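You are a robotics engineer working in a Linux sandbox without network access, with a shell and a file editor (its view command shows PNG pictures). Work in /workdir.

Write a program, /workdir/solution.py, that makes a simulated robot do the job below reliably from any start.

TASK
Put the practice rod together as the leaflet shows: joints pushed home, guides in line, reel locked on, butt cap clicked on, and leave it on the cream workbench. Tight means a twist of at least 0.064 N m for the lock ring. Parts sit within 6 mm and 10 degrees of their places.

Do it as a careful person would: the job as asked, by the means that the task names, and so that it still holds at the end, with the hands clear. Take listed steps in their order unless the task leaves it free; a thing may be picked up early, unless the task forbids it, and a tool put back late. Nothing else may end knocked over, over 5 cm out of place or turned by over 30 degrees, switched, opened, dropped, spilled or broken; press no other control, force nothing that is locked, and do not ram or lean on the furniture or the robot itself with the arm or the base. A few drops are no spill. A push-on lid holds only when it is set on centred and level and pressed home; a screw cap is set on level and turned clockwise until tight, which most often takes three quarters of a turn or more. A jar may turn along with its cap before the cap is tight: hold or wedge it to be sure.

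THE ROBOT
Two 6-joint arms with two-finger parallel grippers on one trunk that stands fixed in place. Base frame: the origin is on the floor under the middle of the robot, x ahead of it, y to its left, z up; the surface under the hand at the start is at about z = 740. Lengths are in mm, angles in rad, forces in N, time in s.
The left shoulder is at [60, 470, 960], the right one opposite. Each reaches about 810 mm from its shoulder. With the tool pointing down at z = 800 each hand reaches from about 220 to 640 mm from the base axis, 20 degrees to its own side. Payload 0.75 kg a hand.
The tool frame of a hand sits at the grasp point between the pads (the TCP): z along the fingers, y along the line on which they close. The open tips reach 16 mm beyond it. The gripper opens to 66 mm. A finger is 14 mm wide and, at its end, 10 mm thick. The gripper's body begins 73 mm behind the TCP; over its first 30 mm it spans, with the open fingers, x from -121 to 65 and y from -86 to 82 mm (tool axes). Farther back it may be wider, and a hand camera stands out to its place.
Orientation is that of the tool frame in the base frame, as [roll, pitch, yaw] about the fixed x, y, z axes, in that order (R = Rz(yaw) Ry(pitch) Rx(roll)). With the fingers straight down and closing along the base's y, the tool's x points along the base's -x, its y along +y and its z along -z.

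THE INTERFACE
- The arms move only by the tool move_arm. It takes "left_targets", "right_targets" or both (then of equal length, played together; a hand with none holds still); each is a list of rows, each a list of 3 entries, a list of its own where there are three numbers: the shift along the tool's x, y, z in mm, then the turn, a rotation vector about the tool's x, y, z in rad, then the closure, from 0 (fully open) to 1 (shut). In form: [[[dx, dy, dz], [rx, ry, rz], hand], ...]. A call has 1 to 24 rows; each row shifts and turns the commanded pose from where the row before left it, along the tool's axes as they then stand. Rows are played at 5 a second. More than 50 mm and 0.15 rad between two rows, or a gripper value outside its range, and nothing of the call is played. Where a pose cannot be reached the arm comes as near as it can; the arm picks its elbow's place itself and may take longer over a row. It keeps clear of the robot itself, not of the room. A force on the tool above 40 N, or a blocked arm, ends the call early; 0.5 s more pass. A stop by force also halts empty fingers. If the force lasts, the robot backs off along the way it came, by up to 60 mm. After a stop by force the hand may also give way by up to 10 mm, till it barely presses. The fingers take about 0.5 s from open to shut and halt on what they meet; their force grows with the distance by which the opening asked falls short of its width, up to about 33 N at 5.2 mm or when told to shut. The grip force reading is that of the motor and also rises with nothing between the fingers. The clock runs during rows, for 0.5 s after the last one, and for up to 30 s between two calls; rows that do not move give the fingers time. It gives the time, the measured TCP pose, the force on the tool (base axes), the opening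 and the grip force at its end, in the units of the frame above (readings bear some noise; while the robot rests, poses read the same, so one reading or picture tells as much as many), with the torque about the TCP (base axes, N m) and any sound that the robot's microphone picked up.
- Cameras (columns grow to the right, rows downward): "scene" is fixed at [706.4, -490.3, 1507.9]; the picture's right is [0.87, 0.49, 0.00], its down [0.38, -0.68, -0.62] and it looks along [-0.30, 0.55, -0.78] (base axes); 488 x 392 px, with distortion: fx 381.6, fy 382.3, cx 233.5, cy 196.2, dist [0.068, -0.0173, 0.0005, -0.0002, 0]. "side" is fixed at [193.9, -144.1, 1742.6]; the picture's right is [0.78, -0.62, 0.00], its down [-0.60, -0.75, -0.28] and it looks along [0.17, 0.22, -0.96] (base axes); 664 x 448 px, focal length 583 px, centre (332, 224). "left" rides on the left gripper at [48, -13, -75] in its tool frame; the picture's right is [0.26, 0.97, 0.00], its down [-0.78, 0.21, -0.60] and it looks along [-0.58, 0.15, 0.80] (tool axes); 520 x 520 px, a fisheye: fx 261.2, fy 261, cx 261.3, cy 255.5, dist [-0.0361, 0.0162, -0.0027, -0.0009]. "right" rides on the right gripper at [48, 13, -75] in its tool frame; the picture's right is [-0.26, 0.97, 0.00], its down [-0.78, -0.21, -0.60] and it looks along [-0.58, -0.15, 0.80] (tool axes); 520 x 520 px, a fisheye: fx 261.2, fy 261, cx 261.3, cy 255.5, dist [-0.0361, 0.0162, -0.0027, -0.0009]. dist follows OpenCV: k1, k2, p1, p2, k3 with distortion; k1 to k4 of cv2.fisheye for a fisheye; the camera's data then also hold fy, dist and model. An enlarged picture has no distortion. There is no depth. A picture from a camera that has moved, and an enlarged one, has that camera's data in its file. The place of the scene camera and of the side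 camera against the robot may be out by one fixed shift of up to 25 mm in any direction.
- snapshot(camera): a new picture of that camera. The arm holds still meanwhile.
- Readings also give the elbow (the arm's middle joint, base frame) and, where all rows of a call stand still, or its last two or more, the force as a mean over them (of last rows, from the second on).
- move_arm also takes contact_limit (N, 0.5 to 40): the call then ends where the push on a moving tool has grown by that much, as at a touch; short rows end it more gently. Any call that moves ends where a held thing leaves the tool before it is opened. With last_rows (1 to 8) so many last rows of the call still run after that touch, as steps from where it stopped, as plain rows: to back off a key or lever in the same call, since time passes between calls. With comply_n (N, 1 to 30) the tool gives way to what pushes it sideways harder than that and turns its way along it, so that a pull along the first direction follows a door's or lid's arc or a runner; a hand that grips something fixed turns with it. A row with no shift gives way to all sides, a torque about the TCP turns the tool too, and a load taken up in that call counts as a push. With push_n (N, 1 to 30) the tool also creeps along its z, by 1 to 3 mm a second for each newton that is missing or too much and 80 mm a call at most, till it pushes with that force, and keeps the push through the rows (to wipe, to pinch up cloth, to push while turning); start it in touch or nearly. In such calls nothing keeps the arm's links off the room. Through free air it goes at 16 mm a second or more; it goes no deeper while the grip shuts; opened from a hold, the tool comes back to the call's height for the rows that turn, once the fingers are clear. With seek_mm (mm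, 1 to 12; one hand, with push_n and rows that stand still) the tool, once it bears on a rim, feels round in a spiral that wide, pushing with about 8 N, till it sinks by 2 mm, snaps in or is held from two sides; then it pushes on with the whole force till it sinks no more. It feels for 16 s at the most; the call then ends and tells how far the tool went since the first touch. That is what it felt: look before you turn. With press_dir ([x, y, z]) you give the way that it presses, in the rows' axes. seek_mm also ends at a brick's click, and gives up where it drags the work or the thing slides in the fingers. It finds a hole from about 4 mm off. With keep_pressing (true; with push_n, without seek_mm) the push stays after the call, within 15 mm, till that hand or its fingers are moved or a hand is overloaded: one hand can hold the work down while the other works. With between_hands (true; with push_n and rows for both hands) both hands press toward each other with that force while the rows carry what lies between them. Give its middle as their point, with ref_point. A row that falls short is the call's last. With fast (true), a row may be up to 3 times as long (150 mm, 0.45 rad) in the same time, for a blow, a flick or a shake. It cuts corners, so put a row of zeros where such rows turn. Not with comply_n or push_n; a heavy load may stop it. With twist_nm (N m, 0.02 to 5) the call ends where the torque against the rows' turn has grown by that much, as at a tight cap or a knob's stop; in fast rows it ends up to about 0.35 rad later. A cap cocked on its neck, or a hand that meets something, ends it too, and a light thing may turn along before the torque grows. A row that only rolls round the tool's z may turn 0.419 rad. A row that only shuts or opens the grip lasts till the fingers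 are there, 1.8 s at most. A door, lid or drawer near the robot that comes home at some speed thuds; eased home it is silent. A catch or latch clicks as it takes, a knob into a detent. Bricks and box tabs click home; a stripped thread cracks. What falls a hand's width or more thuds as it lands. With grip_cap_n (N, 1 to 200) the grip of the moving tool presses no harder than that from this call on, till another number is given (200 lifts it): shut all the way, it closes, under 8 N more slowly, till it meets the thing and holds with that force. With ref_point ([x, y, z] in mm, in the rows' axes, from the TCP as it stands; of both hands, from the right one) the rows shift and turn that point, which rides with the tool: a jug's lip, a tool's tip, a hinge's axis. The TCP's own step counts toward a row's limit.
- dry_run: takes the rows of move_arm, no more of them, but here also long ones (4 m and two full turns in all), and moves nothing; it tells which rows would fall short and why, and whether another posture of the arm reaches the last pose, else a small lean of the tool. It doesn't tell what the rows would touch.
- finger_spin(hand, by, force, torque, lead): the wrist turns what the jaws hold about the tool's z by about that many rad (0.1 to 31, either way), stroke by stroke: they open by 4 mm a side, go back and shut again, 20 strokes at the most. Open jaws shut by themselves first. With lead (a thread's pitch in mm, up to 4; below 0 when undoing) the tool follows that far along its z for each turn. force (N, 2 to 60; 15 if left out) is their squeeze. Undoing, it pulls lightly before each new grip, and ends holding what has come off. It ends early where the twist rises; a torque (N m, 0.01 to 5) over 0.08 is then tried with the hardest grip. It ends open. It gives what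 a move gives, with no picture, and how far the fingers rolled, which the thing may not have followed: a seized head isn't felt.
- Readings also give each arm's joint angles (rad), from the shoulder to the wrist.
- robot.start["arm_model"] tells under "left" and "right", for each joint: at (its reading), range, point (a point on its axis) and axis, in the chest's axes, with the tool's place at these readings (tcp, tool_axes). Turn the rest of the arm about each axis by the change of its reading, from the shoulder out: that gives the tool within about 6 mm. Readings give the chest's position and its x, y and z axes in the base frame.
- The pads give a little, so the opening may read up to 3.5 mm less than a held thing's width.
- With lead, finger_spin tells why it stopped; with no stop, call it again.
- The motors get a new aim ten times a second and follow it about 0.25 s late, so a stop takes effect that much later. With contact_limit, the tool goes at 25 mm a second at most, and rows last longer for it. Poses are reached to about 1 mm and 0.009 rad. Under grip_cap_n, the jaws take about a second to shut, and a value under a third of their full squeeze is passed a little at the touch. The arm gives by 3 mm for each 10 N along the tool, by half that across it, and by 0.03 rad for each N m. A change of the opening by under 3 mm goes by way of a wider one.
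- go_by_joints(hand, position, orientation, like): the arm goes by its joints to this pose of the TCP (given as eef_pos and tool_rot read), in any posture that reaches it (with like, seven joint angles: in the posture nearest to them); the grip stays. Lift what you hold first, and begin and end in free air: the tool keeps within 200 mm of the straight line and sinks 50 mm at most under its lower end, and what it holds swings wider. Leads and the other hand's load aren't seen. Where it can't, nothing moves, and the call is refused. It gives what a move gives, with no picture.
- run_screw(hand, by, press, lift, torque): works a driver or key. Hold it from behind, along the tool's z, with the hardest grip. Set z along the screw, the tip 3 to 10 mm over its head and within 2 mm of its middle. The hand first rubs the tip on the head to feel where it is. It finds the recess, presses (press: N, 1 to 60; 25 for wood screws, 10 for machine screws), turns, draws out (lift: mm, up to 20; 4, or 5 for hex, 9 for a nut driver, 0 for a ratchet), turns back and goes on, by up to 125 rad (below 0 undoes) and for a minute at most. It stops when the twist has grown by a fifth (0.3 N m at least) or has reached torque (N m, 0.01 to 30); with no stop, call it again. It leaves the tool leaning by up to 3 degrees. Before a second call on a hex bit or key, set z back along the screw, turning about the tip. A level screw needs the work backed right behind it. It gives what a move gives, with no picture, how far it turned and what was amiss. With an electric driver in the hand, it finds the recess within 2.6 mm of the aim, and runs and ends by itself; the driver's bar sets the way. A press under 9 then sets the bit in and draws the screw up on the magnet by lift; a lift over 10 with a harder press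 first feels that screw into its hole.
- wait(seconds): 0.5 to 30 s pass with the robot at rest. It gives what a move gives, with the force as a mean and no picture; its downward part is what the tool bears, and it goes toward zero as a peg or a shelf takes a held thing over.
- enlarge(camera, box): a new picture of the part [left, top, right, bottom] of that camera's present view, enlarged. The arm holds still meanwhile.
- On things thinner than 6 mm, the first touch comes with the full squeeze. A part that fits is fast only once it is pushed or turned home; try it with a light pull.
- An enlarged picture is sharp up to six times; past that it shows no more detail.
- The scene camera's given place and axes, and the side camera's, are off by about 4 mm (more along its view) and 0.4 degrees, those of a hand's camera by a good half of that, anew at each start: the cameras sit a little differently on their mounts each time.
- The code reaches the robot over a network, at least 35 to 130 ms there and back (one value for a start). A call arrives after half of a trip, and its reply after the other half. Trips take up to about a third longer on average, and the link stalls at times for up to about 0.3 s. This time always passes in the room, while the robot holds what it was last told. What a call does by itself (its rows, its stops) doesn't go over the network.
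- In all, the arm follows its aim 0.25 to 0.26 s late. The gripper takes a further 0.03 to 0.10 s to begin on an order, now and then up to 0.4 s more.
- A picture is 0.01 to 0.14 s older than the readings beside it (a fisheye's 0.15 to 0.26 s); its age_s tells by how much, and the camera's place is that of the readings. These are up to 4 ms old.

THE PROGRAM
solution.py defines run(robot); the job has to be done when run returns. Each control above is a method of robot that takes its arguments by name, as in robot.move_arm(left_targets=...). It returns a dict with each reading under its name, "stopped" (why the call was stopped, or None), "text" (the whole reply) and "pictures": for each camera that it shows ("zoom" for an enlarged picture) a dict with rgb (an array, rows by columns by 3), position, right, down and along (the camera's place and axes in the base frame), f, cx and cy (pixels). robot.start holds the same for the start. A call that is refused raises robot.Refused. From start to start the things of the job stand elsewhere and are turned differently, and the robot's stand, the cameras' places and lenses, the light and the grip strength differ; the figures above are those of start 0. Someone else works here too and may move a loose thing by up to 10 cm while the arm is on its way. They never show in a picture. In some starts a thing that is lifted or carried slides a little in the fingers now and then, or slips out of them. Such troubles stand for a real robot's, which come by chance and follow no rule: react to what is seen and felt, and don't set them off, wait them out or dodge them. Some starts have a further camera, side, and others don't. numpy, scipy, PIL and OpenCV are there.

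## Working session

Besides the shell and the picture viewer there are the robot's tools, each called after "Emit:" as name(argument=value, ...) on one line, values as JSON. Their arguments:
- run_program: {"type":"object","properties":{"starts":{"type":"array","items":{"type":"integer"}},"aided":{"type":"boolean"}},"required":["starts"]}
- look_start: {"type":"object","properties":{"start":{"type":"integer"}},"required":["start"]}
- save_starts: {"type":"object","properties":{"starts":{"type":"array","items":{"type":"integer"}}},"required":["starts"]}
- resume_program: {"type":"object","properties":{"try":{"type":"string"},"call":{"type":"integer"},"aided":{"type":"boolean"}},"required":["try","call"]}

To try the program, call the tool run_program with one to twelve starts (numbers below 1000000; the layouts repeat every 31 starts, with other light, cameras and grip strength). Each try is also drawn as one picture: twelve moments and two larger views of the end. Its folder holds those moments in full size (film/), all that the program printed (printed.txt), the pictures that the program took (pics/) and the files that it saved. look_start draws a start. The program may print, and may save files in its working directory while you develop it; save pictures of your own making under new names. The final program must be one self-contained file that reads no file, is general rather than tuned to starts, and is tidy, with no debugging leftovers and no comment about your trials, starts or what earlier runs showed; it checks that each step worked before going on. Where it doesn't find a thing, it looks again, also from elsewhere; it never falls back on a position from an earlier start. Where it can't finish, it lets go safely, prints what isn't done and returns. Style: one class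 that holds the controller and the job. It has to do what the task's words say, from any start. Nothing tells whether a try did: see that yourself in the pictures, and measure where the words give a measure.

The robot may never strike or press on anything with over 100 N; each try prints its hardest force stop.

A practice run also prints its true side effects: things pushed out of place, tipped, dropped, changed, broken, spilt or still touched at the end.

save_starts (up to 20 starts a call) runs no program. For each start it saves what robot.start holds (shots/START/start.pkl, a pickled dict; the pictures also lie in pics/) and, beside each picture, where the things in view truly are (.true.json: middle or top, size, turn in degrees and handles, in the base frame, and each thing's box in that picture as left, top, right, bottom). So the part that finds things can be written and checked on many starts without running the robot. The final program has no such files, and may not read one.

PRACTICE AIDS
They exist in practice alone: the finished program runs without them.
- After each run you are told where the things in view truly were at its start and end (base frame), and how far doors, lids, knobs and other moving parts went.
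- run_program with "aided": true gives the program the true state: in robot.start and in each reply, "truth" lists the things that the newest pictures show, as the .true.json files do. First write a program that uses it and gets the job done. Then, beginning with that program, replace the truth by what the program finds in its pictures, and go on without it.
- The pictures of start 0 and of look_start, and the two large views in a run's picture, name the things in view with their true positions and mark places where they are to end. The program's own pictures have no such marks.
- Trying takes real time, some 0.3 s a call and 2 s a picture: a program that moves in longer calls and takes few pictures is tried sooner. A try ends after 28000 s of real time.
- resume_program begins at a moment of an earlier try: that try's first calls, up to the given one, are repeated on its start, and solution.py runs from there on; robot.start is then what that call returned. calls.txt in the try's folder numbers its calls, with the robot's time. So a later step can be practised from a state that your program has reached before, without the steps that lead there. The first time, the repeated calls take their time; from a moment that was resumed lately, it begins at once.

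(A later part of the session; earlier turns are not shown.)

```bash
cd /workdir; cat src/f_job.py; for f in dev/mk.sh dev/dbg.py dev/e15.py dev/e16.py ; do echo "#### $f"; cat $f; done
```

```text
    # ------------------------------------------------------------ holding

    def carried(self, hand):
        return self.tool(hand) @ self.held[hand].H

    def shape(self, name, neighbours=1):
        """A part together with its neighbours in the rod, and with what is fitted to it."""
        if name not in self.rod:
            return SHAPES[name]
        k = self.rod.index(name)
        parts = {other: shift(PITCH * (i - k), 0, 0) for i, other in enumerate(self.rod) if abs(i - k) <= neighbours}
        return [solid for other, T in {**parts, **self.fitted}.items() for solid in placed(SHAPES[other], T)]

    def see(self, hand, name, T, spread, frame=None, points=None):
        """Looks at a part that is expected at T, and gives its pose. The doubt widens if it is not met there."""
        view, shape = self.look(hand, None if points is None else at(T, points)), self.shape(name)
        frame = T @ shift(BULK[name][:, :3].mean(0)) if frame is None else frame
        for wider in (1, 2.5):
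            found = fit(view, shape, T, frame, np.multiply(spread, wider), self.screens())
            log('see', hand, name, found.edges, found.colour, int(found.count), gap(frame, found.T @ inv(T) @ frame) * S6,
                view=view, shape=shape, T=found.T)
            if found.edges + 0.2 * found.colour > 0.65 and found.count > 15:
                return found.T
        raise Setback(f'the {name} part is not where it was')

    def grip_frame(self, hand):
        """The axes about which a held part can slide and swing between the pads."""
        T = self.tool(hand)
        x = (self.carried(hand) if self.held[hand].name in ORDER else T)[:3, 0]
        return pose(axes_xz(x, T[:3, 2]), at(T, PAD))

    def play_in_grip(self, hand):
        """By how much a held part usually shifts and turns along the axes of the grip."""
        return np.array((1, 0.4, 1.5, 0.1, 2, 0.5) if self.held[hand].name in ORDER else (1, 0.4, 1, 0.7, 1.5, 0.7))

    def check_hold(self, hand):
        """Sees how a part lies in the fingers now."""
        part = self.held[hand]
        if self.width[hand] < 0.8:
            raise Setback(f'the {part.name} part is not in the {hand} hand')
        T = self.see(hand, part.name, self.carried(hand), (2, 1, 2, 2, 2, 1), self.grip_frame(hand))
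        part.H = inv(self.tool(hand)) @ T
        log('   held at', at(inv(part.H), PAD), 'dir', part.H[:3, 0], 'g', grip_roll(part.H) / DEG, 'w', self.width[hand])

    def pick(self, hand, name, grips, opening):
        """Lifts a part off the bench by the first of `grips(pose)` that the hand can reach."""
        T = self.place[name]
        choice = next((k for k, G in enumerate(grips(T))
                       if all(posture(hand, shift(0, 0, up) @ G, 0.06) is not None for up in (0, 110))), None)
        if choice is None:
            raise Setback(f'the {hand} hand cannot reach the {name} part')
        self.closure[hand] = 0.0
        self.travel(hand, self.reach(hand, shift(0, 0, 70) @ grips(T)[choice], 1))
        T = self.see(hand, name, T, (4, 4, 4, 3, 1.5, 1.5))
        self.closure[hand] = 1 - opening / 66
        self.move({hand: shift(0, 0, 22) @ grips(T)[choice]}, step=10)
        T = self.place[name] = self.see(hand, name, T, (2, 2, 2, 2, 0.5, 0.5))
        self.move({hand: grips(T)[choice]}, step=6)
        H = inv(self.tool(hand)) @ T
        log('   before closing', at(inv(H), PAD))
        self.grip(hand, 0, 4)
        self.held[hand] = Bag(name=name, H=shift(0, -at(H, at(inv(H), PAD) * X)[1], 0) @ H)
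        self.move({hand: shift(0, 0, 25) @ self.planned(hand)}, step=8, rest=0)
        self.move({hand: shift(0, 0, 70) @ self.planned(hand)})
        self.check_hold(hand)

    def pick_rod_part(self, hand, name):
        s, tilt = {'red': (78, 0), 'yellow': (78, 22), 'butt': (68, 20)}.get(name, (58, 20))
        self.pick(hand, name, lambda T: [grasp(T, s, rot(T[:3, 0] * lean * DEG) @ -Z, -1, tilt * DEG)
                                         for lean in (0, 5, -5, 10, -10, 15, -15, 20, -20, 26, -26, 32, -32)],
                  42 if name == 'butt' else 28)

    def hand_over(self, giver, name, s, roll, play=8, tilt=15, opening=40):
        """The other hand takes the upright rod by a part, at s, with its camera toward the butt."""
        taker, part = OTHER[giver], self.held[giver]
        onward = shift(PITCH * (ORDER.index(name) - ORDER.index(part.name)), 0, 0)

        def grip_at(T, u):
            return grasp(T, s, T[:3, :3] @ turn(0, (roll + play * u) * DEG) @ Z, 1, tilt * DEG)

        def scene(u):
            G, H = grip_at(np.eye(4), u), inv(part.H @ onward)
            close = apart(*[at4(T, hand_balls(h, 20))[8:] for h, T in ((giver, H), (taker, G))])
            return {giver: [H, H @ shift(0, 0, -60), H], taker: [G @ shift(0, 0, -45), G]}, u * u + (max(0, 15 - close) / 3) ** 2

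        W, u = self.stage(scene, (s + at(inv(part.H @ onward), PAD)[0]) / 2, -Z, {giver: np.sign(self.plan[giver][4]), taker: -1})
        self.travel(giver, W @ inv(part.H @ onward))
        self.check_hold(giver)
        self.closure[taker] = 1 - opening / 66
        T = self.carried(giver) @ onward
        self.travel(taker, self.reach(taker, grip_at(T, u) @ shift(0, 0, -45), -1), False)
        T = self.see(taker, name, T, (4, 4, 4, 3, 2, 2), T @ shift(s, 0, 0))
        self.move({taker: grip_at(T, u) @ shift(0, 0, -16)}, step=8)
        T = self.see(taker, name, T, (2, 2, 2, 2, 1, 1), T @ shift(s, 0, 0))
        self.move({taker: grip_at(T, u)}, step=5)
        H = inv(self.tool(taker)) @ T
        log('   before closing', at(inv(H), PAD), 'g', grip_roll(H) / DEG)
        self.grip(taker, 0, 4)
        if self.width[taker] < 0.8:
            raise Setback(f'the {taker} hand missed the rod')
        self.held[taker] = Bag(name=name, H=shift(0, -at(H, s * X)[1], 0) @ H)
        self.relax(giver, taker)
        self.let_go(giver)
        self.check_hold(taker)

    def let_go(self, hand, back=60):
        self.grip(hand, min(66, self.width[hand] + 26))
        self.held[hand] = None
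        self.move({hand: self.planned(hand) @ shift(0, 0, -back)}, step=12)

    # ------------------------------------------------------------ joining

    def relate(self, holder, points, doubt, eyes=HANDS):
        """Sees two held parts together, and learns by what skew the worker's pose differs from its reading."""
        worker = OTHER[holder]
        skew = {holder: np.eye(4), worker: self.skew}
        shape = {h: self.shape(self.held[h].name, 0) for h in HANDS}
        place = {h: skew[h] @ self.carried(h) for h in HANDS}
        frame = {h: skew[h] @ self.grip_frame(h) for h in HANDS}
        points = np.vstack([at(place[holder], points[0]), at(place[worker], points[1])])
        views = {h: self.look(h, at(inv(skew[h]), points)) for h in eyes}
        for h in eyes:
            views[h].T = skew[h] @ views[h].T
        hands = [(skew[h] @ self.tool(h), fingers(self.width[h])) for h in HANDS]
        screens = {h: hands + [(place[OTHER[h]], shape[OTHER[h]])] for h in HANDS}
        slide = {h: nudger(frame[h], np.multiply(self.play_in_grip(h), h in eyes)) for h in HANDS}

        def sighting(eye, h):
            def poses(z):
                z = np.pad(z, ((0, 0), (0, 18 - z.shape[1])))
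                M = slide[h](z[:, 6:12] if h == holder else z[:, 12:]) @ T[h]
                return M if h == eye else arm(z[:, :6]) @ M if h == worker else np.linalg.inv(arm(z[:, :6])) @ M

            return views[eye], shape[h], poses, screens[h]

        for wider in (1, 3):
            T = {**place, **{h: fit(views[h], shape[h], place[h], frame[h], 0.7 * wider * self.play_in_grip(h), screens[h], 1.2).T
                             for h in eyes}}
            arm = nudger(shift(points.mean(0)), np.array([1, 1, 1, 0.4, 0.4, 0.4]) * doubt * wider)
            own, other = [sighting(h, h) for h in eyes], [sighting(h, OTHER[h]) for h in eyes]
            z, found = polish(own + other, np.r_[hunt(other, 1.2), np.zeros(12)], 1.2)
            log('relate', np.array([f.edges for f in found]), [int(f.count) for f in found])
            for i, h in enumerate(eyes): log(view=views[h], shape=shape[h], T=found[i].T, more=[(shape[OTHER[h]], found[i + len(eyes)].T)])
            met = [f.edges * (f.count > 8) for f in found]
            if min(met) > 0.4 and np.mean(met) > 0.62:
                for h, f in zip(eyes, found):
                    self.held[h].H = inv(skew[h] @ self.tool(h)) @ f.T
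                self.skew = arm(z[None, :6])[0] @ self.skew
                return views
        raise Setback('the two parts are not seen together')

    def relation(self, holder):
        """The pose of the worker's part in the frame of the holder's."""
        return inv(self.carried(holder)) @ self.skew @ self.carried(OTHER[holder])

    def sight_joint(self, holder, doubt=1):
        """Sees how spigot and ferrule stand to each other, with the roll taken from the dots."""
        worker = OTHER[holder]
        view = self.relate(holder, ([168 * X], [34 * X]), doubt)[holder]
        for h, s, T, slide in ((holder, 173.4, self.carried(holder), 2), (worker, 29.8, self.skew @ self.carried(worker), 6)):
            dot = find_dot(view, self.held[h].name, T, s, slide)
            if dot is not None:
                self.held[h].H = self.held[h].H @ pose(turn(0, dot[1]))
                if h == worker and T[:3, 0] @ (T[:3, 3] - at(self.carried(holder), 190 * X)) < 0:
                    self.skew = shift(dot[0] * T[:3, 0]) @ self.skew
        M = self.relation(holder)
        log('   joint', M[:3, 3] - LENGTH * X, rotvec(M[:3, :3]) / DEG)
        return M

    def aimed(self, holder, goal, share=1.0):
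        """The worker's pose that takes its part, by a share of the way, to `goal` in the frame of the holder's part."""
        A, M = inv(self.skew) @ self.carried(holder), self.relation(holder)
        return A @ between(M, goal, share) @ inv(M) @ inv(A) @ self.planned(OTHER[holder])

    def onward(self, holder, d):
        """The worker's planned pose, shifted by d in the axes of the holder's part."""
        return shift((inv(self.skew) @ self.carried(holder))[:3, :3] @ d) @ self.planned(OTHER[holder])

    def line_up(self, holder, goal, run_up, sight, doubt):
        """Brings the worker's part to `goal`, till `sight()` finds it there within `doubt` (mm and degrees).

        Friction makes a joint's place depend on its way there, so each joint always comes from the side
        from which it comes on the stroke that follows: from `run_up`.
        """
        worker, sides = OTHER[holder], None
        for attempt in range(10):
            G = self.aimed(holder, goal, 0.75 if attempt else 1)
            q = self.reach(worker, G)
            back = self.reach(worker, self.onward(holder, run_up) @ inv(self.planned(worker)) @ G) - q
            sides = np.sign(back) if sides is None else sides
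            self.move({worker: q + sides * np.maximum(abs(back), 0.012)}, step=8, rest=0)
            self.move({worker: q}, step=5)
            error = gap(goal, sight()) * [1, 1, 1, 1 / DEG, 1 / DEG, 1 / DEG]
            if norm(error / doubt) < 1 + 0.08 * attempt:
                return
        raise Setback(f'the {self.held[worker].name} part does not come into line')

    def join(self, holder):
        """Pushes the spigot of the worker's part home in the ferrule of the holder's, dots in line."""
        worker = OTHER[holder]
        a, b = self.held[holder], self.held[worker]
        poses = {holder: [inv(a.H), inv(a.H) @ shift(0, 0, -70), shift(6, 0, 0) @ inv(a.H)],
                 worker: [shift(LENGTH + 45, 0, 0) @ inv(b.H), shift(PITCH - 12, 0, 0) @ inv(b.H)]}
        W, _ = self.stage(lambda u: (poses, u * u), LENGTH, -Z, {worker: 1, holder: -1})
        self.travel(holder, W @ inv(a.H))
        self.check_hold(holder)
        self.travel(worker, self.carried(holder) @ poses[worker][0], False)
        self.check_hold(worker)
        self.skew = np.eye(4)
        self.move({worker: self.carried(holder) @ shift(LENGTH + 11, 0, 0) @ inv(b.H)}, step=8)
        self.sight_joint(holder, 4)

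        def in_line(s):
            return pose(turn(0, -0.6 * self.twist), s * X)

        for attempt in range(4):
            self.line_up(holder, in_line(LENGTH + 4.5), 13 * X, lambda: self.sight_joint(holder), (4, 1.3, 1.3, 4, 3, 3))
            before = self.plan[worker]
            self.move({worker: self.onward(holder, (LENGTH - 7 - self.relation(holder)[0, 3]) * X)}, step=3)
            M = self.sight_joint(holder)
            if norm(M[1:3, 3]) < 1.5 and M[0, 3] < LENGTH - 2.5:
                break
            log('MISSED')
            self.move({worker: before}, step=5)
            self.sight_joint(holder, 1.5)
        else:
            raise Setback(f'the {b.name} spigot does not find its ferrule')
        for depth in (14, 15.5, 17, 17.5):
            self.move({worker: self.aimed(holder, in_line(LENGTH - depth), 0.9)}, step=3)
            if abs(gap(self.sight_joint(holder), in_line(0))[3]) < 2.2 * DEG:
                break
        for extra in (7, 11, 15):
            home = self.onward(holder, (PITCH - extra - self.relation(holder)[0, 3]) * X)
            self.move({worker: home, holder: shift(0.4 * extra * self.carried(holder)[:3, 0]) @ self.planned(holder)}, step=4)
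            state(self, 'pushed')
            self.relax(holder, worker)
            M = self.sight_joint(holder, 1.5)
            if M[0, 3] < PITCH + 1.2:
                self.rod.append(b.name)
                self.twist += rotvec(M[:3, :3])[0]
                self.let_go(holder)
                return
        raise Setback(f'the {b.name} spigot does not go home')
#### dev/mk.sh
#!/bin/bash
cd /workdir; cat src/[a-f]_*.py dev/dbg.py > solution.py
if [ -n "$2" ]; then echo "CK='$(cat $2)'" >> solution.py; else echo "CK=None" >> solution.py; fi
cat $(for f in ${1//,/ }; do echo dev/$f; done) >> solution.py; python3 -c "import ast;ast.parse(open('/workdir/solution.py').read())"
#### dev/dbg.py


import pickle, os
np.set_printoptions(precision=2,suppress=True,linewidth=200)
S6=np.array([1,1,1,1/DEG,1/DEG,1/DEG]); _N=[0]; ME=[None]
def _draw(view,shape,T,screens=(),step=2.,im=None,col=(255,0,255)):
    if im is None: im=view.rgb.astype(np.uint8).copy()
    e,k=marks(view,shape,T,screens,step)
    for u in project(view,at(T,e[:,:3])): cv2.circle(im,tuple(int(round(x*16)) for x in u),12,col,-1,cv2.LINE_AA,4)
    return im
def dump(n,o): pickle.dump(o,open(n+'.pkl','wb'))
def log(*a,view=None,shape=None,T=None,more=(),quiet=False):
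    t=''
    if view is not None:
        im=view.rgb.astype(np.uint8).copy()
        for sh,TT in ([(shape,T)] if shape is not None else [])+list(more): im=_draw(view,sh,TT,ME[0].screens() if ME[0] else (),im=im)
        _N[0]+=1; t='[%d]'%_N[0]; cv2.imwrite('d%03d.jpg'%_N[0],im[...,::-1],[1,92])
        pickle.dump(dict(rgb=view.rgb.astype(np.uint8),T=view.T,model=view.model,dist=view.dist,f=view.f,c=view.c,fitT=T,more=[m[1] for m in more],tag=a[:3],
                         tools={h:ME[0].tool(h) for h in HANDS},width=dict(ME[0].width)),open('d%03d.pkl'%_N[0],'wb'))
    if not a: return
    with open('log.txt','a') as f: print('%6.1f'%ME[0].reply['clock'],t,*[('%.2f'%x if isinstance(x,(float,np.floating)) else x) for x in a],file=f)
SLOT={'yellow':(-68,1,'R'),'blue':(-34,1,'D'),'red':(0,1,'L'),'white':(34,-1,'L'),'green':(68,-1,'R')}
def slot(n):
    v,d,g=SLOT[n]; x=X*d; left=np.cross(Z,-x); z={'L':left,'R':-left,'D':-Z}[g]
    return pose(axes_xz(x,z),[-100*d,v,0])
def restT(t): return pose(rot(Z*np.radians(t['yaw'])),[*t['centre'][:2],764])
def TR(r): return {t['name']:t for t in r['truth']}
def state(b,tag,hs=HANDS):
    r=b.reply
    for h in hs: log(tag,h,'p',b.tool(h)[:3,3],'lag',(b.aim[h]-b.joints[h])*1e3,'F',r[h+'_force'],'w',r[h+'_width'],r[h+'_grasp_force'],r['stopped'] or '',r.get('sound',''))
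def overview(b,cam='side',P=(380,0,900),half=110):
    v=make_view(b.lens[cam]); u=project(v,np.array(P,float)); H,W=v.rgb.shape[:2]; hh=half*H/W
    u=np.clip(u,[half,hh],[W-half,H-hh])
    p=b.robot.enlarge(camera=cam,box=[float(x) for x in(u[0]-half,u[1]-hh,u[0]+half,u[1]+hh)])['pictures']['zoom']; log('overview',view=make_view(p))
import base64, zlib
class Count:
    def __init__(s,r,n=0): s.r=r; s.n=n; s.start=r.start; s.Refused=r.Refused
    def __getattr__(s,k):
        f=getattr(s.r,k)
        def g(**kw):
            s.n+=1; o=f(**kw)
            with open('texts.txt','a') as t: print(s.n,k,{a:b for a,b in kw.items() if 'targets' not in a},'\n'.join(l for l in o['text'].split('\n') if not l.startswith(('left_','right_','chest','truth')))[:400].replace('\n',' | '),file=t)
            return o
        return g
def ckpt(b,name,**extra):
    d={k:v for k,v in b.__dict__.items() if k not in('robot','reply','lens')}
    d['reply0']={k:v for k,v in b.reply.items() if k not in('pictures','truth')}
    d['lens']={c:{**p,'rgb':np.zeros_like(p['rgb'])} for c,p in b.lens.items()}
    open(f'ck_{name}_{b.robot.n}.b64','w').write(base64.b64encode(zlib.compress(pickle.dumps((d,extra,b.robot.n)))).decode()); log('CKPT',name,b.robot.n)
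def begin(robot):
    if CK:
        d,extra,n=pickle.loads(zlib.decompress(base64.b64decode(CK)))
        b=RodBuilder.__new__(RodBuilder); b.__dict__.update(d); b.__dict__.setdefault('fitted',{}); b.robot=Count(robot,n); b.reply=b.__dict__.get('reply0',{'clock':0}); ('left_width' in robot.start) and b.note(robot.start); ME[0]=b; b.__dict__.setdefault('plan',{h:b.angles(h) for h in HANDS}); return b,Bag(**extra)
    b=RodBuilder(Count(robot)); ME[0]=b; return b,None
_W={}
def watch(b):
    r=b.reply
    for h in HANDS:
        if b.held[h] and b.closure[h]==1:
            w,f=r[h+'_width'],r[h+'_grasp_force']
            if f<14: log('TROUBLE',h,b.held[h].name,'w',w,'f',f)
    if 'heard' in r['text']: log('SOUND',r.get('heard'),[l for l in r['text'].split('\n') if 'heard' in l])
def truthlog(b,*names):
    t=TR(b.robot.snapshot(camera='scene')) 
    for n,v in t.items():
        if any(k in n for k in names): log('TRUTH',n,v.get('centre'),v.get('yaw'),v.get('size'))

def run(robot):
    import traceback
    try: main(robot)
    except Exception as e:
        log('CRASH',traceback.format_exc()); print('CRASH',repr(e)[:100])
        if 'Fake' in type(robot).__name__: raise
#### dev/e15.py
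def buttT(t):
    a=np.radians(t['yaw']); x=heading(a)
    if x[1]>0: x=-x
    z=np.cross(Z,-x)
    return pose(axes_xz(x,z),np.array([*t['centre'][:2],766])-138.5*x-0.5*z)
def calibrate(b,robot):
    t=TR(robot.start); b.back=t['cork-gripped butt section']['centre'][0]+40
    b.move({h:b.reach(h,PARK[h]) for h in HANDS},step=30)
    for h in HANDS: log(h,b.find_mount(h),b.mount[h][:3,3])
    ALL=sum([placed(section(n),slot(n)) for n in SLOT],[])
    R0=b.find_offsets(ALL,restT(t['section rest']))
    b.place={n:R0@slot(n) for n in SLOT}; b.place['butt']=buttT(t['cork-gripped butt section']); b.t0=t
    ckpt(b,'cal')
def joints(b):
    ROLL={'red':206,'yellow':156,'green':134,'blue':206}
    for i,n in enumerate(SECTIONS):
        if i<len(b.rod)-(b.held['right'] is None): continue
        b.pick_rod_part('left',n)
        if i: b.join('right')
        if n=='white': break
        b.hand_over('left',n,155,ROLL[n]); ckpt(b,'over_'+n)
    ckpt(b,'white')
    b.hand_over('left','blue',60,-10,25)
    b.hand_over('right','white',155,190); ckpt(b,'over_white')
    b.pick_rod_part('right','butt')
    b.join('left'); ckpt(b,'butt')
#### dev/e16.py
def main(robot):
    b,k=begin(robot)
    if not k: calibrate(b,robot)
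    joints(b)
    b.check_hold('right')
```

```bash
cd /workdir; for f in dev/e18.py dev/e19.py dev/e20.py dev/e21.py dev/fake.py dev/V.py dev/d.py dev/sub.py dev/common.py; do echo "#### $f"; cat $f; done
```

```text
#### dev/e18.py
def lying(t):
    r=t['small fly reel']; pv=[v for k,v in t.items() if 'spool' in k][0]['pivot']; d=np.subtract(r['centre'][:2],pv[:2]); z=-heading(np.arctan2(d[1],d[0]))
    return pose(np.column_stack([np.cross(Z,z),Z,z]),np.array([*pv[:2],757])-HUB[2]*z)
def places(b):
    t=b.t0; b.place['reel']=lying(t)
    for n,k in (('ring','lock ring'),('cap','butt cap')): b.place[n]=pose(axes_xz(Z,X),[*t[k]['centre'][:2],740])
def pick_small(b,hand,name):
    T=b.place[name]; core=HUB+4*Y if name=='reel' else np.array([{'ring':15,'cap':16}[name],0,0.])
    def grip(T,yaw,lean):
        x=rot(Z*yaw)@(-T[:3,2]); R=axes_xz(x*[1,1,0],-Z)@turn(1,lean)
        return pose(R,at(T,core)-R@(PAD*[name=='reel',0,1]))
    d=unit((T[:3,3]-SHOULDER[hand])*[1,1,0])
    opts=[(y*DEG,l*DEG) for l in (0,5,-5,10,-10,15,-15,20,-20,25,-25) for y in ((0,15,-15,30,-30) if name=='reel' else (0,30,-30,60,-60,90,-90,120,-120))]
    o=next(o for o in opts if all(posture(hand,shift(0,0,u)@grip(T,*o),.06) is not None for u in(0,80))); log('grip',np.array(o)/DEG)
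    b.closure[hand]=0.; b.travel(hand,b.reach(hand,shift(0,0,75)@grip(T,*o),1))
    F=lambda T: pose(p=at(T,core)); rz=(12 if name=='reel' else .01)
    T=b.see(hand,name,T,(6,6,3,1,1,rz),F(T))
    b.closure[hand]=0 if name=='reel' else 1-44/66
    for k in range(3):
        G=shift(0,0,34 if name=='reel' else 22)@grip(T,*o)
        b.move({hand:G if not k else shift((G[:3,3]-b.tool(hand)[:3,3])*.8)@b.planned(hand)},step=10)
        T=b.see(hand,name,T,(2,2,2,1,1,rz/5),F(T)); e=at(inv(b.tool(hand)),at(T,core)); log('  off',e)
        if abs(e[1])<1: break
    b.move({hand:shift(0,0,grip(T,*o)[2,3]-b.tool(hand)[2,3])@b.planned(hand)},step=6)
    T=b.see(hand,name,T,(1,1,1,1,1,rz/8),F(T))
    H=inv(b.tool(hand))@T; log('   before closing',at(H,core)); b.grip(hand,0,4); state(b,'shut',[hand])
    b.held[hand]=Bag(name=name,H=shift(0,-at(H,core)[1],0)@H)
    b.move({hand:shift(0,0,25)@b.planned(hand)},step=8,rest=0); b.move({hand:shift(0,0,60)@b.planned(hand)})
    b.check_hold(hand); log('   core',at(b.held[hand].H,core))
def sight_reel(b,doubt=1):
    b.relate('left',([150*X,250*X+80*Z],[-TOE*X,TOE*X]),doubt); M=b.relation('left'); log('   reel',gap(SEATED,M)*S6); return M
def to_reel(b):
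    a,w=b.held['left'],b.held['right']
    poses={'left':[inv(a.H)],'right':[shift(20,0,35)@SEATED@inv(w.H),shift(-15,0,-5)@SEATED@inv(w.H),SEATED@inv(w.H)@shift(0,0,-70)]}
    W,_=b.stage(lambda u:(poses,u*u),190,-Z,{'right':1,'left':-1})
    b.travel('left',W@inv(a.H)); b.check_hold('left')
    b.travel('right',b.carried('left')@poses['right'][0],False); b.check_hold('right'); b.skew=np.eye(4)
    b.move({'right':b.carried('left')@shift(16,0,12)@SEATED@inv(w.H)},step=8)
    sight_reel(b,4); ckpt(b,'nearreel')
def main(robot):
    b,k=begin(robot)
    if not k: calibrate(b,robot)
    places(b); b.rod=['butt']
    b.pick_rod_part('right','butt')
    b.hand_over('right','butt',135,-45,15,15,50); ckpt(b,'cork')
    pick_small(b,'right','reel'); ckpt(b,'reelup')
    to_reel(b)
    b.line_up('left',shift(8,0,1)@SEATED,13*X+3*Z,lambda:sight_reel(b),(4,.7,1.5,2.5,1.5,2)); ckpt(b,'linedreel')
    for i in range(5):
        b.move({'right':b.onward('left',np.array([-5,0,-1.5*(i<2)]))},step=3); state(b,'slide'); sight_reel(b,1.5)
    ckpt(b,'slid'); b.relax('left','right'); sight_reel(b,1.5)
    b.let_go('right',50); b.fitted['reel']=SEATED; b.check_hold('left'); log(view=b.look('right')); ckpt(b,'reelon')
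#### dev/e19.py
def zooms(b):
    for h in HANDS:
        v=b.look(h,[at(b.carried('left') if h=='left' else inv(b.skew)@b.carried('left'),[190,0,9])]); log('zoom',h,view=v)
def main(robot):
    b,k=begin(robot)
    def go(d,tag):
        b.move({'right':b.onward('left',np.array(d,float))},step=3); M=sight_reel(b,1.2); log('  ==',tag,'toe',at(M,-31.5*X)-[0,0,8]); return M[0,3]<219
    go((-8,0,-1.5),'contact'); zooms(b)
    for d in [(0,0,-3),(0,0,-3),(0,3,0),(0,3,0),(0,-9,0),(0,-3,0),(0,6,0),(-8,0,0),(-8,0,0),(-8,0,0),(-8,0,0),(-8,0,0)]:
        if go(d,d): break
    state(b,'end'); zooms(b); ckpt(b,'in')
    for i in range(3): go((-4,0,0),'on')
    zooms(b); ckpt(b,'on')
#### dev/e20.py
def coaxial(M,s): return pose(axes_xz(X,M[:3,2]),s*X)
def sight_end(b,doubt=1):
    b.relate('left',([235*X,277*X],[(x,y,z) for x in(0,18) for y in(-14,14) for z in(-14,14)]),doubt,['right']); M=b.relation('left')
    log('   end',M[:3,3],'dir',M[1:3,0]/DEG); return M
def to_end(b):
    a,w=b.held['left'],b.held['right']
    def scene(u):
        R=pose(turn(0,2*u)); return {'left':[inv(a.H)],'right':[shift(325,0,0)@R@inv(w.H),shift(238,0,0)@R@inv(w.H)]},0
    W,u=b.stage(scene,230,unit([0,-1,-.3]),{'right':1,'left':-1}); R=pose(turn(0,2*u)); log('W',W[:3].ravel())
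    b.travel('left',W@inv(a.H)); b.check_hold('left')
    b.travel('right',b.carried('left')@shift(325,0,0)@R@inv(w.H),False); b.check_hold('right'); b.skew=np.eye(4)
    b.move({'right':b.carried('left')@shift(300,0,0)@R@inv(w.H)},step=8)
    return sight_end(b,4)
#### dev/e21.py
def roll(b,to,**k):
    q=b.plan['right'].copy(); q[5]=to; st=b.move({'right':q},swing=.13,**k); r=b.reply
    log('roll',to,b.joints['right'][5]+b.offset['right'][5],st,'lag',(b.aim['right']-b.joints['right'])[5]*1e3,'Mz %.3f'%(np.array(r['right_moment'])@b.tool('right')[:3,2]),'left M %.3f'%(np.array(r['left_moment'])@b.tool('right')[:3,2]),'w',r['right_width'],r['right_grasp_force']); return st
def main(robot):
    b,k=begin(robot); b.fitted['reel']=SEATED
    b.move({'right':b.onward('left',4*X)},step=4); sight_end(b,1.5)
    b.grip('right',42); roll(b,-2.5); sight_end(b,2); b.grip('right',0,5); sight_end(b,1.5); ckpt(b,'regrip')
    for s in range(3):
      for a in np.arange(-1.8,2.9,.66):
        st=roll(b,a,twist_nm=.12)
        try: sight_end(b,1.5)
        except Setback: log('lost')
        if st: ckpt(b,'tight'); return
      b.grip('right',42); roll(b,-2.5); sight_end(b,2); b.grip('right',0,5)
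#### dev/fake.py
"""kinematic dry run of solution.py: python3 fake.py START.. (vision stubbed)"""
import sys,os,time,pickle,json,glob
os.environ['OMP_NUM_THREADS']='1'
src=open('/workdir/solution.py').read(); exec(src)
from common import load,truth
os.makedirs('/tmp/fk',exist_ok=True); os.chdir('/tmp/fk')
class Fake:
    Refused=KeyError
    def __init__(s,n):
        s.start=dict(load(n)); s.start['truth']=[dict(v,name=k) for k,v in truth(n).items()]; s.q={}; s.w={h:66. for h in HANDS}; s.t=0; s.calls=0
        for h in HANDS: s.q[h]=np.array(s.start[h+'_joint angles'])[[0,1,3,4,5,6]]*s.sg(h)
    def sg(s,h): return np.array([-SIDE[h],1,1,-SIDE[h],1,-SIDE[h]])
    def out(s):
        r=dict(stopped=None,text='',clock=s.t); s.calls+=1
        for h in HANDS: r.update({h+'_joint angles':np.insert(s.q[h]*s.sg(h),2,0),h+'_width':s.w[h],h+'_grasp_force':32,h+'_force':[0,0,0],h+'_moment':[0,0,0]})
        return r
    def move_arm(s,**k):
        for h in HANDS:
            rows=k.get(h+'_targets',[])
            T=forward(h,s.q[h])
            for d,r,c in rows:
                assert norm(np.array(d))<=50 and norm(np.array(r))<=.15,(d,r)
                T=T@pose(rot(r),d); s.w[h]=max(4,66*(1-c))
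            if rows:
                q=posture(h,T,-.04,np.sign(s.q[h][4])); assert q is not None,(h,T); s.q[h]=q; n=len(rows)
        s.t+=n*.2+.6; return s.out()
    def go_by_joints(s,hand,like,**k): s.q[hand]=np.delete(like,2)*s.sg(hand); s.t+=2; return s.out()
    def wait(s,**k): return s.out()
    def enlarge(s,camera,box): return dict(text='',pictures={'zoom':s.start['pictures'][camera]})
    def finger_spin(s,hand,**k): s.w[hand]=36; return s.out()
    def snapshot(s,camera): s.calls+=1; return dict(text='',pictures=s.start['pictures'],truth=s.start['truth'])
def stub():
    R=RodBuilder
    R.find_mount=lambda s,h:True
    def fo(s,shape,T,views=6):
        for h in HANDS:
            for q in s.sight_poses(h,T[:3,3],views): s.travel(h,q)
            s.travel(h,PARK[h])
        return T
    R.find_offsets=fo
    R.see=lambda s,hand,name,T,*a,**k:T
    R.relate=lambda *a,**k:{h:None for h in HANDS}
    globals()['find_dot']=lambda *a:np.zeros(2)
    _i=R.__init__
    def init(s,r): _i(s,r); s.lag={h:np.zeros((2,6)) for h in HANDS}
    R.__init__=init
stub()
if os.path.exists('/workdir/dev/fakestub.py'): exec(open('/workdir/dev/fakestub.py').read())
for n in map(int,sys.argv[1:]):
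    if os.path.exists('log.txt'): os.remove('log.txt')
    f=Fake(n); t=time.time()
    try: run(f); r='ok'
    except Setback as e: r=repr(e)
    L=open('log.txt').read().split('\n')
    print(n,r,'sim %.0f calls %d cpu %.0f'%(f.t,f.calls,time.time()-t),'stages',[l.split()[2] for l in L if ' stage ' in l],'yield',sum('making way' in l for l in L),flush=True)
#### dev/V.py
import sys,pickle,glob,json,time
from PIL import Image
for f in ('a_geom','b_parts','c_vis','d_arm'): exec(open(f'/workdir/src/{f}.py').read())
np.set_printoptions(precision=2,suppress=True,linewidth=200)
from common import load,truth,sheet,pic,CAM
def draw(view,shape,T,screens=(),step=2.,sc=1,im=None,col=(255,0,255),gam=1):
    if im is None: im=cv2.resize((255*(view.rgb/255)**gam).astype(np.uint8),None,fx=sc,fy=sc,interpolation=cv2.INTER_CUBIC)
    e,k=marks(view,shape,T,screens,step)
    for u in project(view,at(T,e[:,:3])): cv2.circle(im,tuple(int(round(x*16)) for x in (u+.5)*sc-.5),14,col,-1,cv2.LINE_AA,4)
    return im
def crop(im,view,shape,T,sc=1,m=20):
    e,k=marks(view,shape,T,(),2.); u=project(view,at(T,e[:,:3]))*sc
    a=np.maximum(u.min(0)-m,0).astype(int); b=(u.max(0)+m).astype(int); return im[a[1]:b[1],a[0]:b[0]]
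def lab(im,t): im=np.ascontiguousarray(im); cv2.putText(im,t,(4,14),0,.5,(0,0,0),3); cv2.putText(im,t,(4,14),0,.5,(0,255,255),1); return im
import lib0
MOUNT={'left':pose(CAM['left'][:3,:3],[48,-13,-75.3]),'right':pose(CAM['right'][:3,:3],[48,13,-75.3])}
def calib(pics,h,w=66.):
    r=fit([make_view(p,MOUNT[h]) for p in pics],finger_outline(w),np.eye(4),shift(MOUNT[h][:3,3]),(2.5,1.8,2.8,.2,.2,.2))
    return inv(r.T)@MOUNT[h],r
# rest frame -> section pose
SLOT={'yellow':(-68,1,'R'),'blue':(-34,1,'D'),'red':(0,1,'L'),'white':(34,-1,'L'),'green':(68,-1,'R')}
def slot(n):
    v,d,g=SLOT[n]; x=X*d; left=np.cross(Z,-x); z={'L':left,'R':-left,'D':-Z}[g]
    return pose(axes_xz(x,z),[-100*d,v,0])
def moved(shape,T):
    out=[]
    for s in shape:
        if s.kind=='lathe': out.append(lathe(s.parts,s.rims,T@s.T))
        elif s.kind=='wire': out.append(wire(at(T,s.points),s.gauge))
    return out
def restT(t): return pose(rot(Z*np.radians(t['yaw'])),[*t['centre'][:2],764])
def log(*a,**k): print(*a)
def dview(run,i):
    d=pickle.load(open(glob.glob(f'/workdir/runs/{run}*/d{i:03d}.pkl')[0],'rb'))
    return Bag(rgb=d['rgb'].astype(np.float32),T=d['T'],model=d['model'],dist=d['dist'],f=d['f'],c=d['c'],maps={}),d
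#### dev/d.py
import sys,glob,cv2,numpy as np
from common import sheet
runs=sorted(glob.glob('/workdir/runs/*')); r=runs[int(sys.argv[1])] if sys.argv[1][0]=='-' else glob.glob('/workdir/runs/'+sys.argv[1]+'*')[0]
cols=int(sys.argv[2]); sc=float(sys.argv[3]); idx=[]; ims=[]
for a in sys.argv[4:]:
    if '-' in a: x,y=a.split('-'); idx+=range(int(x),int(y)+1)
    else: idx.append(int(a))
for i in idx:
    im=cv2.imread(f"{r}/d{i:03d}.jpg") if glob.glob(f"{r}/d{i:03d}.jpg") else None
    if im is None: continue
    im=cv2.resize(im[...,::-1],None,fx=sc,fy=sc,interpolation=cv2.INTER_AREA if sc<1 else cv2.INTER_CUBIC); cv2.putText(im,str(i),(5,20),0,.7,(0,255,255),2); ims.append(im)
sheet(ims,cols,'/workdir/v/s1.png')
#### dev/sub.py
def sub(f,a,b,n=1):
    f='/workdir/'+f; s=open(f).read(); assert s.count(a)>=1,(f,a); open(f,'w').write(s.replace(a,b,n))
def cut(f,a,b,new):
    """replace from the start of a up to the start of b (b=None: end)"""
    f='/workdir/'+f; s=open(f).read(); i=s.index(a); j=len(s) if b is None else s.index(b,i+1); open(f,'w').write(s[:i]+new+s[j:])
#### dev/common.py
import pickle, json, numpy as np, cv2
from PIL import Image
def load(s): return pickle.load(open(f'/workdir/shots/{s}/start.pkl','rb'))
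def truth(s):
    import glob
    d={}
    for f in glob.glob(f'/workdir/shots/{s}/pics/*.true.json'):
        for t in json.load(open(f))['things']: d[t['name']]=t
    return d
def sheet(imgs,cols,path,size=None):
    if size is None: size=(max(i.shape[1] for i in imgs),max(i.shape[0] for i in imgs))
    rows=(len(imgs)+cols-1)//cols
    o=np.zeros((rows*size[1],cols*size[0],3),np.uint8)
    for k,i in enumerate(imgs):
        i=i[:size[1],:size[0]]
        o[k//cols*size[1]:k//cols*size[1]+i.shape[0],k%cols*size[0]:k%cols*size[0]+i.shape[1]]=i
    Image.fromarray(o).save(path)
import glob
from lib0 import *
def pic(run,i):
    f=glob.glob(f'/workdir/runs/{run}*/pics/{i:03d}_*.png')[0]
    p=json.load(open(f[:-4]+'.json')); p['rgb']=np.array(Image.open(f).convert('RGB')); return p
def ortho(ps,c,u,v,ur,vr,s):
    U,V=np.meshgrid(np.arange(ur[0],ur[1],1/s),np.arange(vr[1],vr[0],-1/s))
    P=c+U[...,None]*u+V[...,None]*v; out=np.zeros(U.shape+(3,),np.uint8); best=np.zeros(U.shape)
    for p in ps:
        q=proj(p,P.reshape(-1,3)).reshape(U.shape+(2,)).astype(np.float32); H,W=p['rgb'].shape[:2]
        m=np.minimum(np.minimum(q[...,0],W-q[...,0]),np.minimum(q[...,1],H-q[...,1]))
        im=cv2.remap(p['rgb'],q[...,0],q[...,1],cv2.INTER_CUBIC); k=m>best; out[k]=im[k]; best[k]=m[k]
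    return out
def ticks(im,ur,vr,s,d=10):
    im=im.copy()
    for a in range(int(np.ceil(ur[0]/d))*d,int(ur[1]),d):
        x=int(round((a-ur[0])*s)); cv2.line(im,(x,0),(x,8),(255,0,255),1); cv2.putText(im,str(a),(x-10,20),0,.4,(255,0,255),1)
    for a in range(int(np.ceil(vr[0]/d))*d,int(vr[1]),d):
        y=int(round((vr[1]-a)*s)); cv2.line(im,(0,y),(8,y),(255,0,255),1); cv2.putText(im,str(a),(10,y+4),0,.4,(255,0,255),1)
    return im
CAM={'left':pose(rv([-0.5441,-0.4184,1.2642]),[47.6,-12.7,-74.0]),'right':pose(rv([-0.4489,-0.582,1.7593]),[47.8,12.3,-76.6])}
def rays(p,uv):
    uv=np.atleast_2d(uv).astype(float); x=(uv-[p['cx'],p['cy']])/[p['f'],p.get('fy',p['f'])]
    if p.get('model')=='fisheye':
        d=np.linalg.norm(x,axis=1); t=d.copy(); k=p['dist']
        for i in range(8): t=d/(1+k[0]*t**2+k[1]*t**4+k[2]*t**6+k[3]*t**8)
        return np.column_stack([x/d[:,None]*np.sin(t)[:,None],np.cos(t)])
    return np.column_stack([x,np.ones(len(x))])
```

```bash
cd /workdir; ls runs | tail -12; cat runs/028_start4/log.txt | grep -E "roll|end " | cut -c1-150 | tail -70; ls v | head -50
```

```text
021_start1
021_start4
021_start5
021_start7
022_start4
023_start1
023_start4
024_start4
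025_start4
026_start4
027_start4
028_start4
 291.5     end [249.83  -0.26   0.03] dir [-0.74 -0.5 ]
 302.2  roll -2.50 -2.50 None lag -4.75 Mz 0.014 left M 0.047 w 41.50 0.20
 302.2     end [249.83   0.04   0.31] dir [-0.05  0.78]
 304.4     end [249.7   -0.12   0.38] dir [-0.21  0.69]
 306.9  roll -1.80 -1.80 None lag 6.25 Mz -0.042 left M -0.057 w 27.70 32.80
 306.9     end [249.25   0.48   0.54] dir [0.38 0.72]
 309.4  roll -1.14 -1.13 None lag 3.25 Mz -0.017 left M 0.072 w 27.70 33.20
 309.4     end [249.34   0.36   0.2 ] dir [1.13 0.09]
 311.9  roll -0.48 -0.48 None lag 6.25 Mz -0.038 left M 0.095 w 27.70 32.90
 311.9     end [248.79   0.62  -0.27] dir [ 0.79 -0.57]
 314.4  roll 0.18 0.18 None lag 5.25 Mz -0.016 left M 0.066 w 27.70 33.10
 314.4     end [248.77   0.3   -0.75] dir [ 0.26 -0.59]
 317.1  roll 0.84 0.84 None lag 9.25 Mz -0.073 left M 0.093 w 27.70 33.20
 317.1     end [248.31  -0.27  -0.86] dir [-0.07 -1.01]
 319.6  roll 1.50 1.50 None lag 4.25 Mz -0.089 left M 0.064 w 27.60 33.10
 319.6     end [247.88  -1.12  -0.74] dir [-0.3  -0.23]
 322.1  roll 2.16 2.16 None lag 13.25 Mz -0.061 left M 0.043 w 27.60 32.70
 322.1     end [247.97  -1.03   0.48] dir [-1.   -1.18]
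 324.7  roll 2.82 2.82 None lag 4.25 Mz -0.072 left M 0.058 w 27.70 33.00
 324.7     end [247.19  -1.24   0.66] dir [-1.08  0.36]
 336.7  roll -2.50 -2.50 None lag -1.12 Mz 0.048 left M -0.004 w 41.80 0.10
 336.7     end [247.16   0.89   2.69] dir [-1.79 -3.85]
 341.2  roll -1.80 -1.79 None lag 2.25 Mz 0.001 left M 0.090 w 27.70 32.50
 341.2     end [247.86   0.53   0.4 ] dir [0.56 1.26]
 343.8  roll -1.14 -1.13 None lag 3.25 Mz -0.033 left M 0.137 w 27.70 33.00
 343.8     end [248.24   0.24   0.07] dir [1.18 0.23]
 346.6  roll -0.48 -0.48 None lag 5.25 Mz -0.053 left M 0.096 w 27.70 33.10
 346.6     end [247.63   0.53  -0.28] dir [ 0.9  -0.62]
 349.3  roll 0.18 0.19 None lag 0.25 Mz -0.048 left M 0.083 w 27.70 33.10
 349.3     end [247.46   0.24  -0.65] dir [ 0.34 -0.81]
 352.0  roll 0.84 0.84 None lag 7.25 Mz -0.030 left M 0.015 w 27.70 32.70
 352.0     end [247.21  -0.3   -0.6 ] dir [-0.03 -1.25]
 354.7  roll 1.50 1.50 None lag 7.25 Mz -0.044 left M 0.036 w 27.70 33.10
 354.7     end [247.11  -0.94  -0.2 ] dir [-0.07 -1.13]
 357.5  roll 2.16 2.17 None lag 2.25 Mz 0.006 left M 0.008 w 27.70 32.70
 357.5     end [247.11  -1.18   0.57] dir [ 0.17 -1.19]
 360.2  roll 2.82 2.82 None lag 13.25 Mz -0.073 left M -0.031 w 27.70 33.50
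 360.2     end [246.65  -0.71   0.55] dir [-0.76  0.5 ]
 372.6  roll -2.50 -2.50 None lag -6.00 Mz 0.027 left M -0.030 w 41.80 0.00
 372.6     end [247.71   0.07  -0.08] dir [-0.14  1.14]
 377.1  roll -1.80 -1.79 None lag 1.25 Mz -0.037 left M 0.051 w 28.00 33.40
 377.1     end [246.94   0.47   0.39] dir [0.38 0.57]
 379.8  roll -1.14 -1.13 None lag 3.25 Mz -0.033 left M 0.121 w 28.00 34.00
 379.8     end [246.95   0.25   0.09] dir [1.19 0.1 ]
 382.5  roll -0.48 -0.47 None lag -0.75 Mz -0.052 left M 0.058 w 28.00 32.90
 382.5     end [246.25   0.54  -0.34] dir [ 1.02 -0.48]
 385.0  roll 0.18 0.19 None lag 1.25 Mz 0.012 left M 0.015 w 28.00 32.60
 385.0     end [246.08   0.23  -0.54] dir [ 0.39 -1.12]
 387.7  roll 0.84 0.85 None lag 3.25 Mz -0.009 left M 0.018 w 28.00 32.70
 387.7     end [245.91  -0.3   -0.58] dir [ 0.17 -1.22]
 390.2  roll 1.50 1.50 None lag 4.25 Mz -0.019 left M -0.012 w 28.00 33.10
 390.2     end [246.22  -0.35   0.01] dir [-0.81 -1.32]
 392.7  roll 2.16 2.16 None lag 4.25 Mz -0.011 left M -0.078 w 28.00 33.40
 392.7     end [246.08  -0.19   0.11] dir [-1.4  -0.28]
 395.2  roll 2.82 2.82 None lag 4.25 Mz -0.057 left M -0.064 w 28.00 33.30
 395.2     end [248.72   0.77  -1.93] dir [-1.28  0.02]
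 407.3  roll -2.50 -2.50 None lag -7.37 Mz -0.027 left M -0.064 w 42.00 0.00
 407.3     end [246.39   0.02   0.04] dir [0.03 0.9 ]
s1.png
s2.png
s3.png
```

```bash
cd /workdir; ls runs/028_start4 | head -80 | tr '\n' ' '; cd dev; python3 d.py 028 3 1 1 2 28 29 30 31 ; cat ../runs/028_start4/printed.txt | tail -30
```

```text
calls.txt ck_regrip_200.b64 d001.jpg d001.pkl d002.jpg d002.pkl d003.jpg d003.pkl d004.jpg d004.pkl d005.jpg d005.pkl d006.jpg d006.pkl d007.jpg d007.pkl d008.jpg d008.pkl d009.jpg d009.pkl d010.jpg d010.pkl d011.jpg d011.pkl d012.jpg d012.pkl d013.jpg d013.pkl d014.jpg d014.pkl d015.jpg d015.pkl d016.jpg d016.pkl d017.jpg d017.pkl d018.jpg d018.pkl d019.jpg d019.pkl d020.jpg d020.pkl d021.jpg d021.pkl d022.jpg d022.pkl d023.jpg d023.pkl d024.jpg d024.pkl d025.jpg d025.pkl d026.jpg d026.pkl d027.jpg d027.pkl d028.jpg d028.pkl d029.jpg d029.pkl d030.jpg d030.pkl film film.png log.txt pics printed.txt solution.py texts.txt 
```

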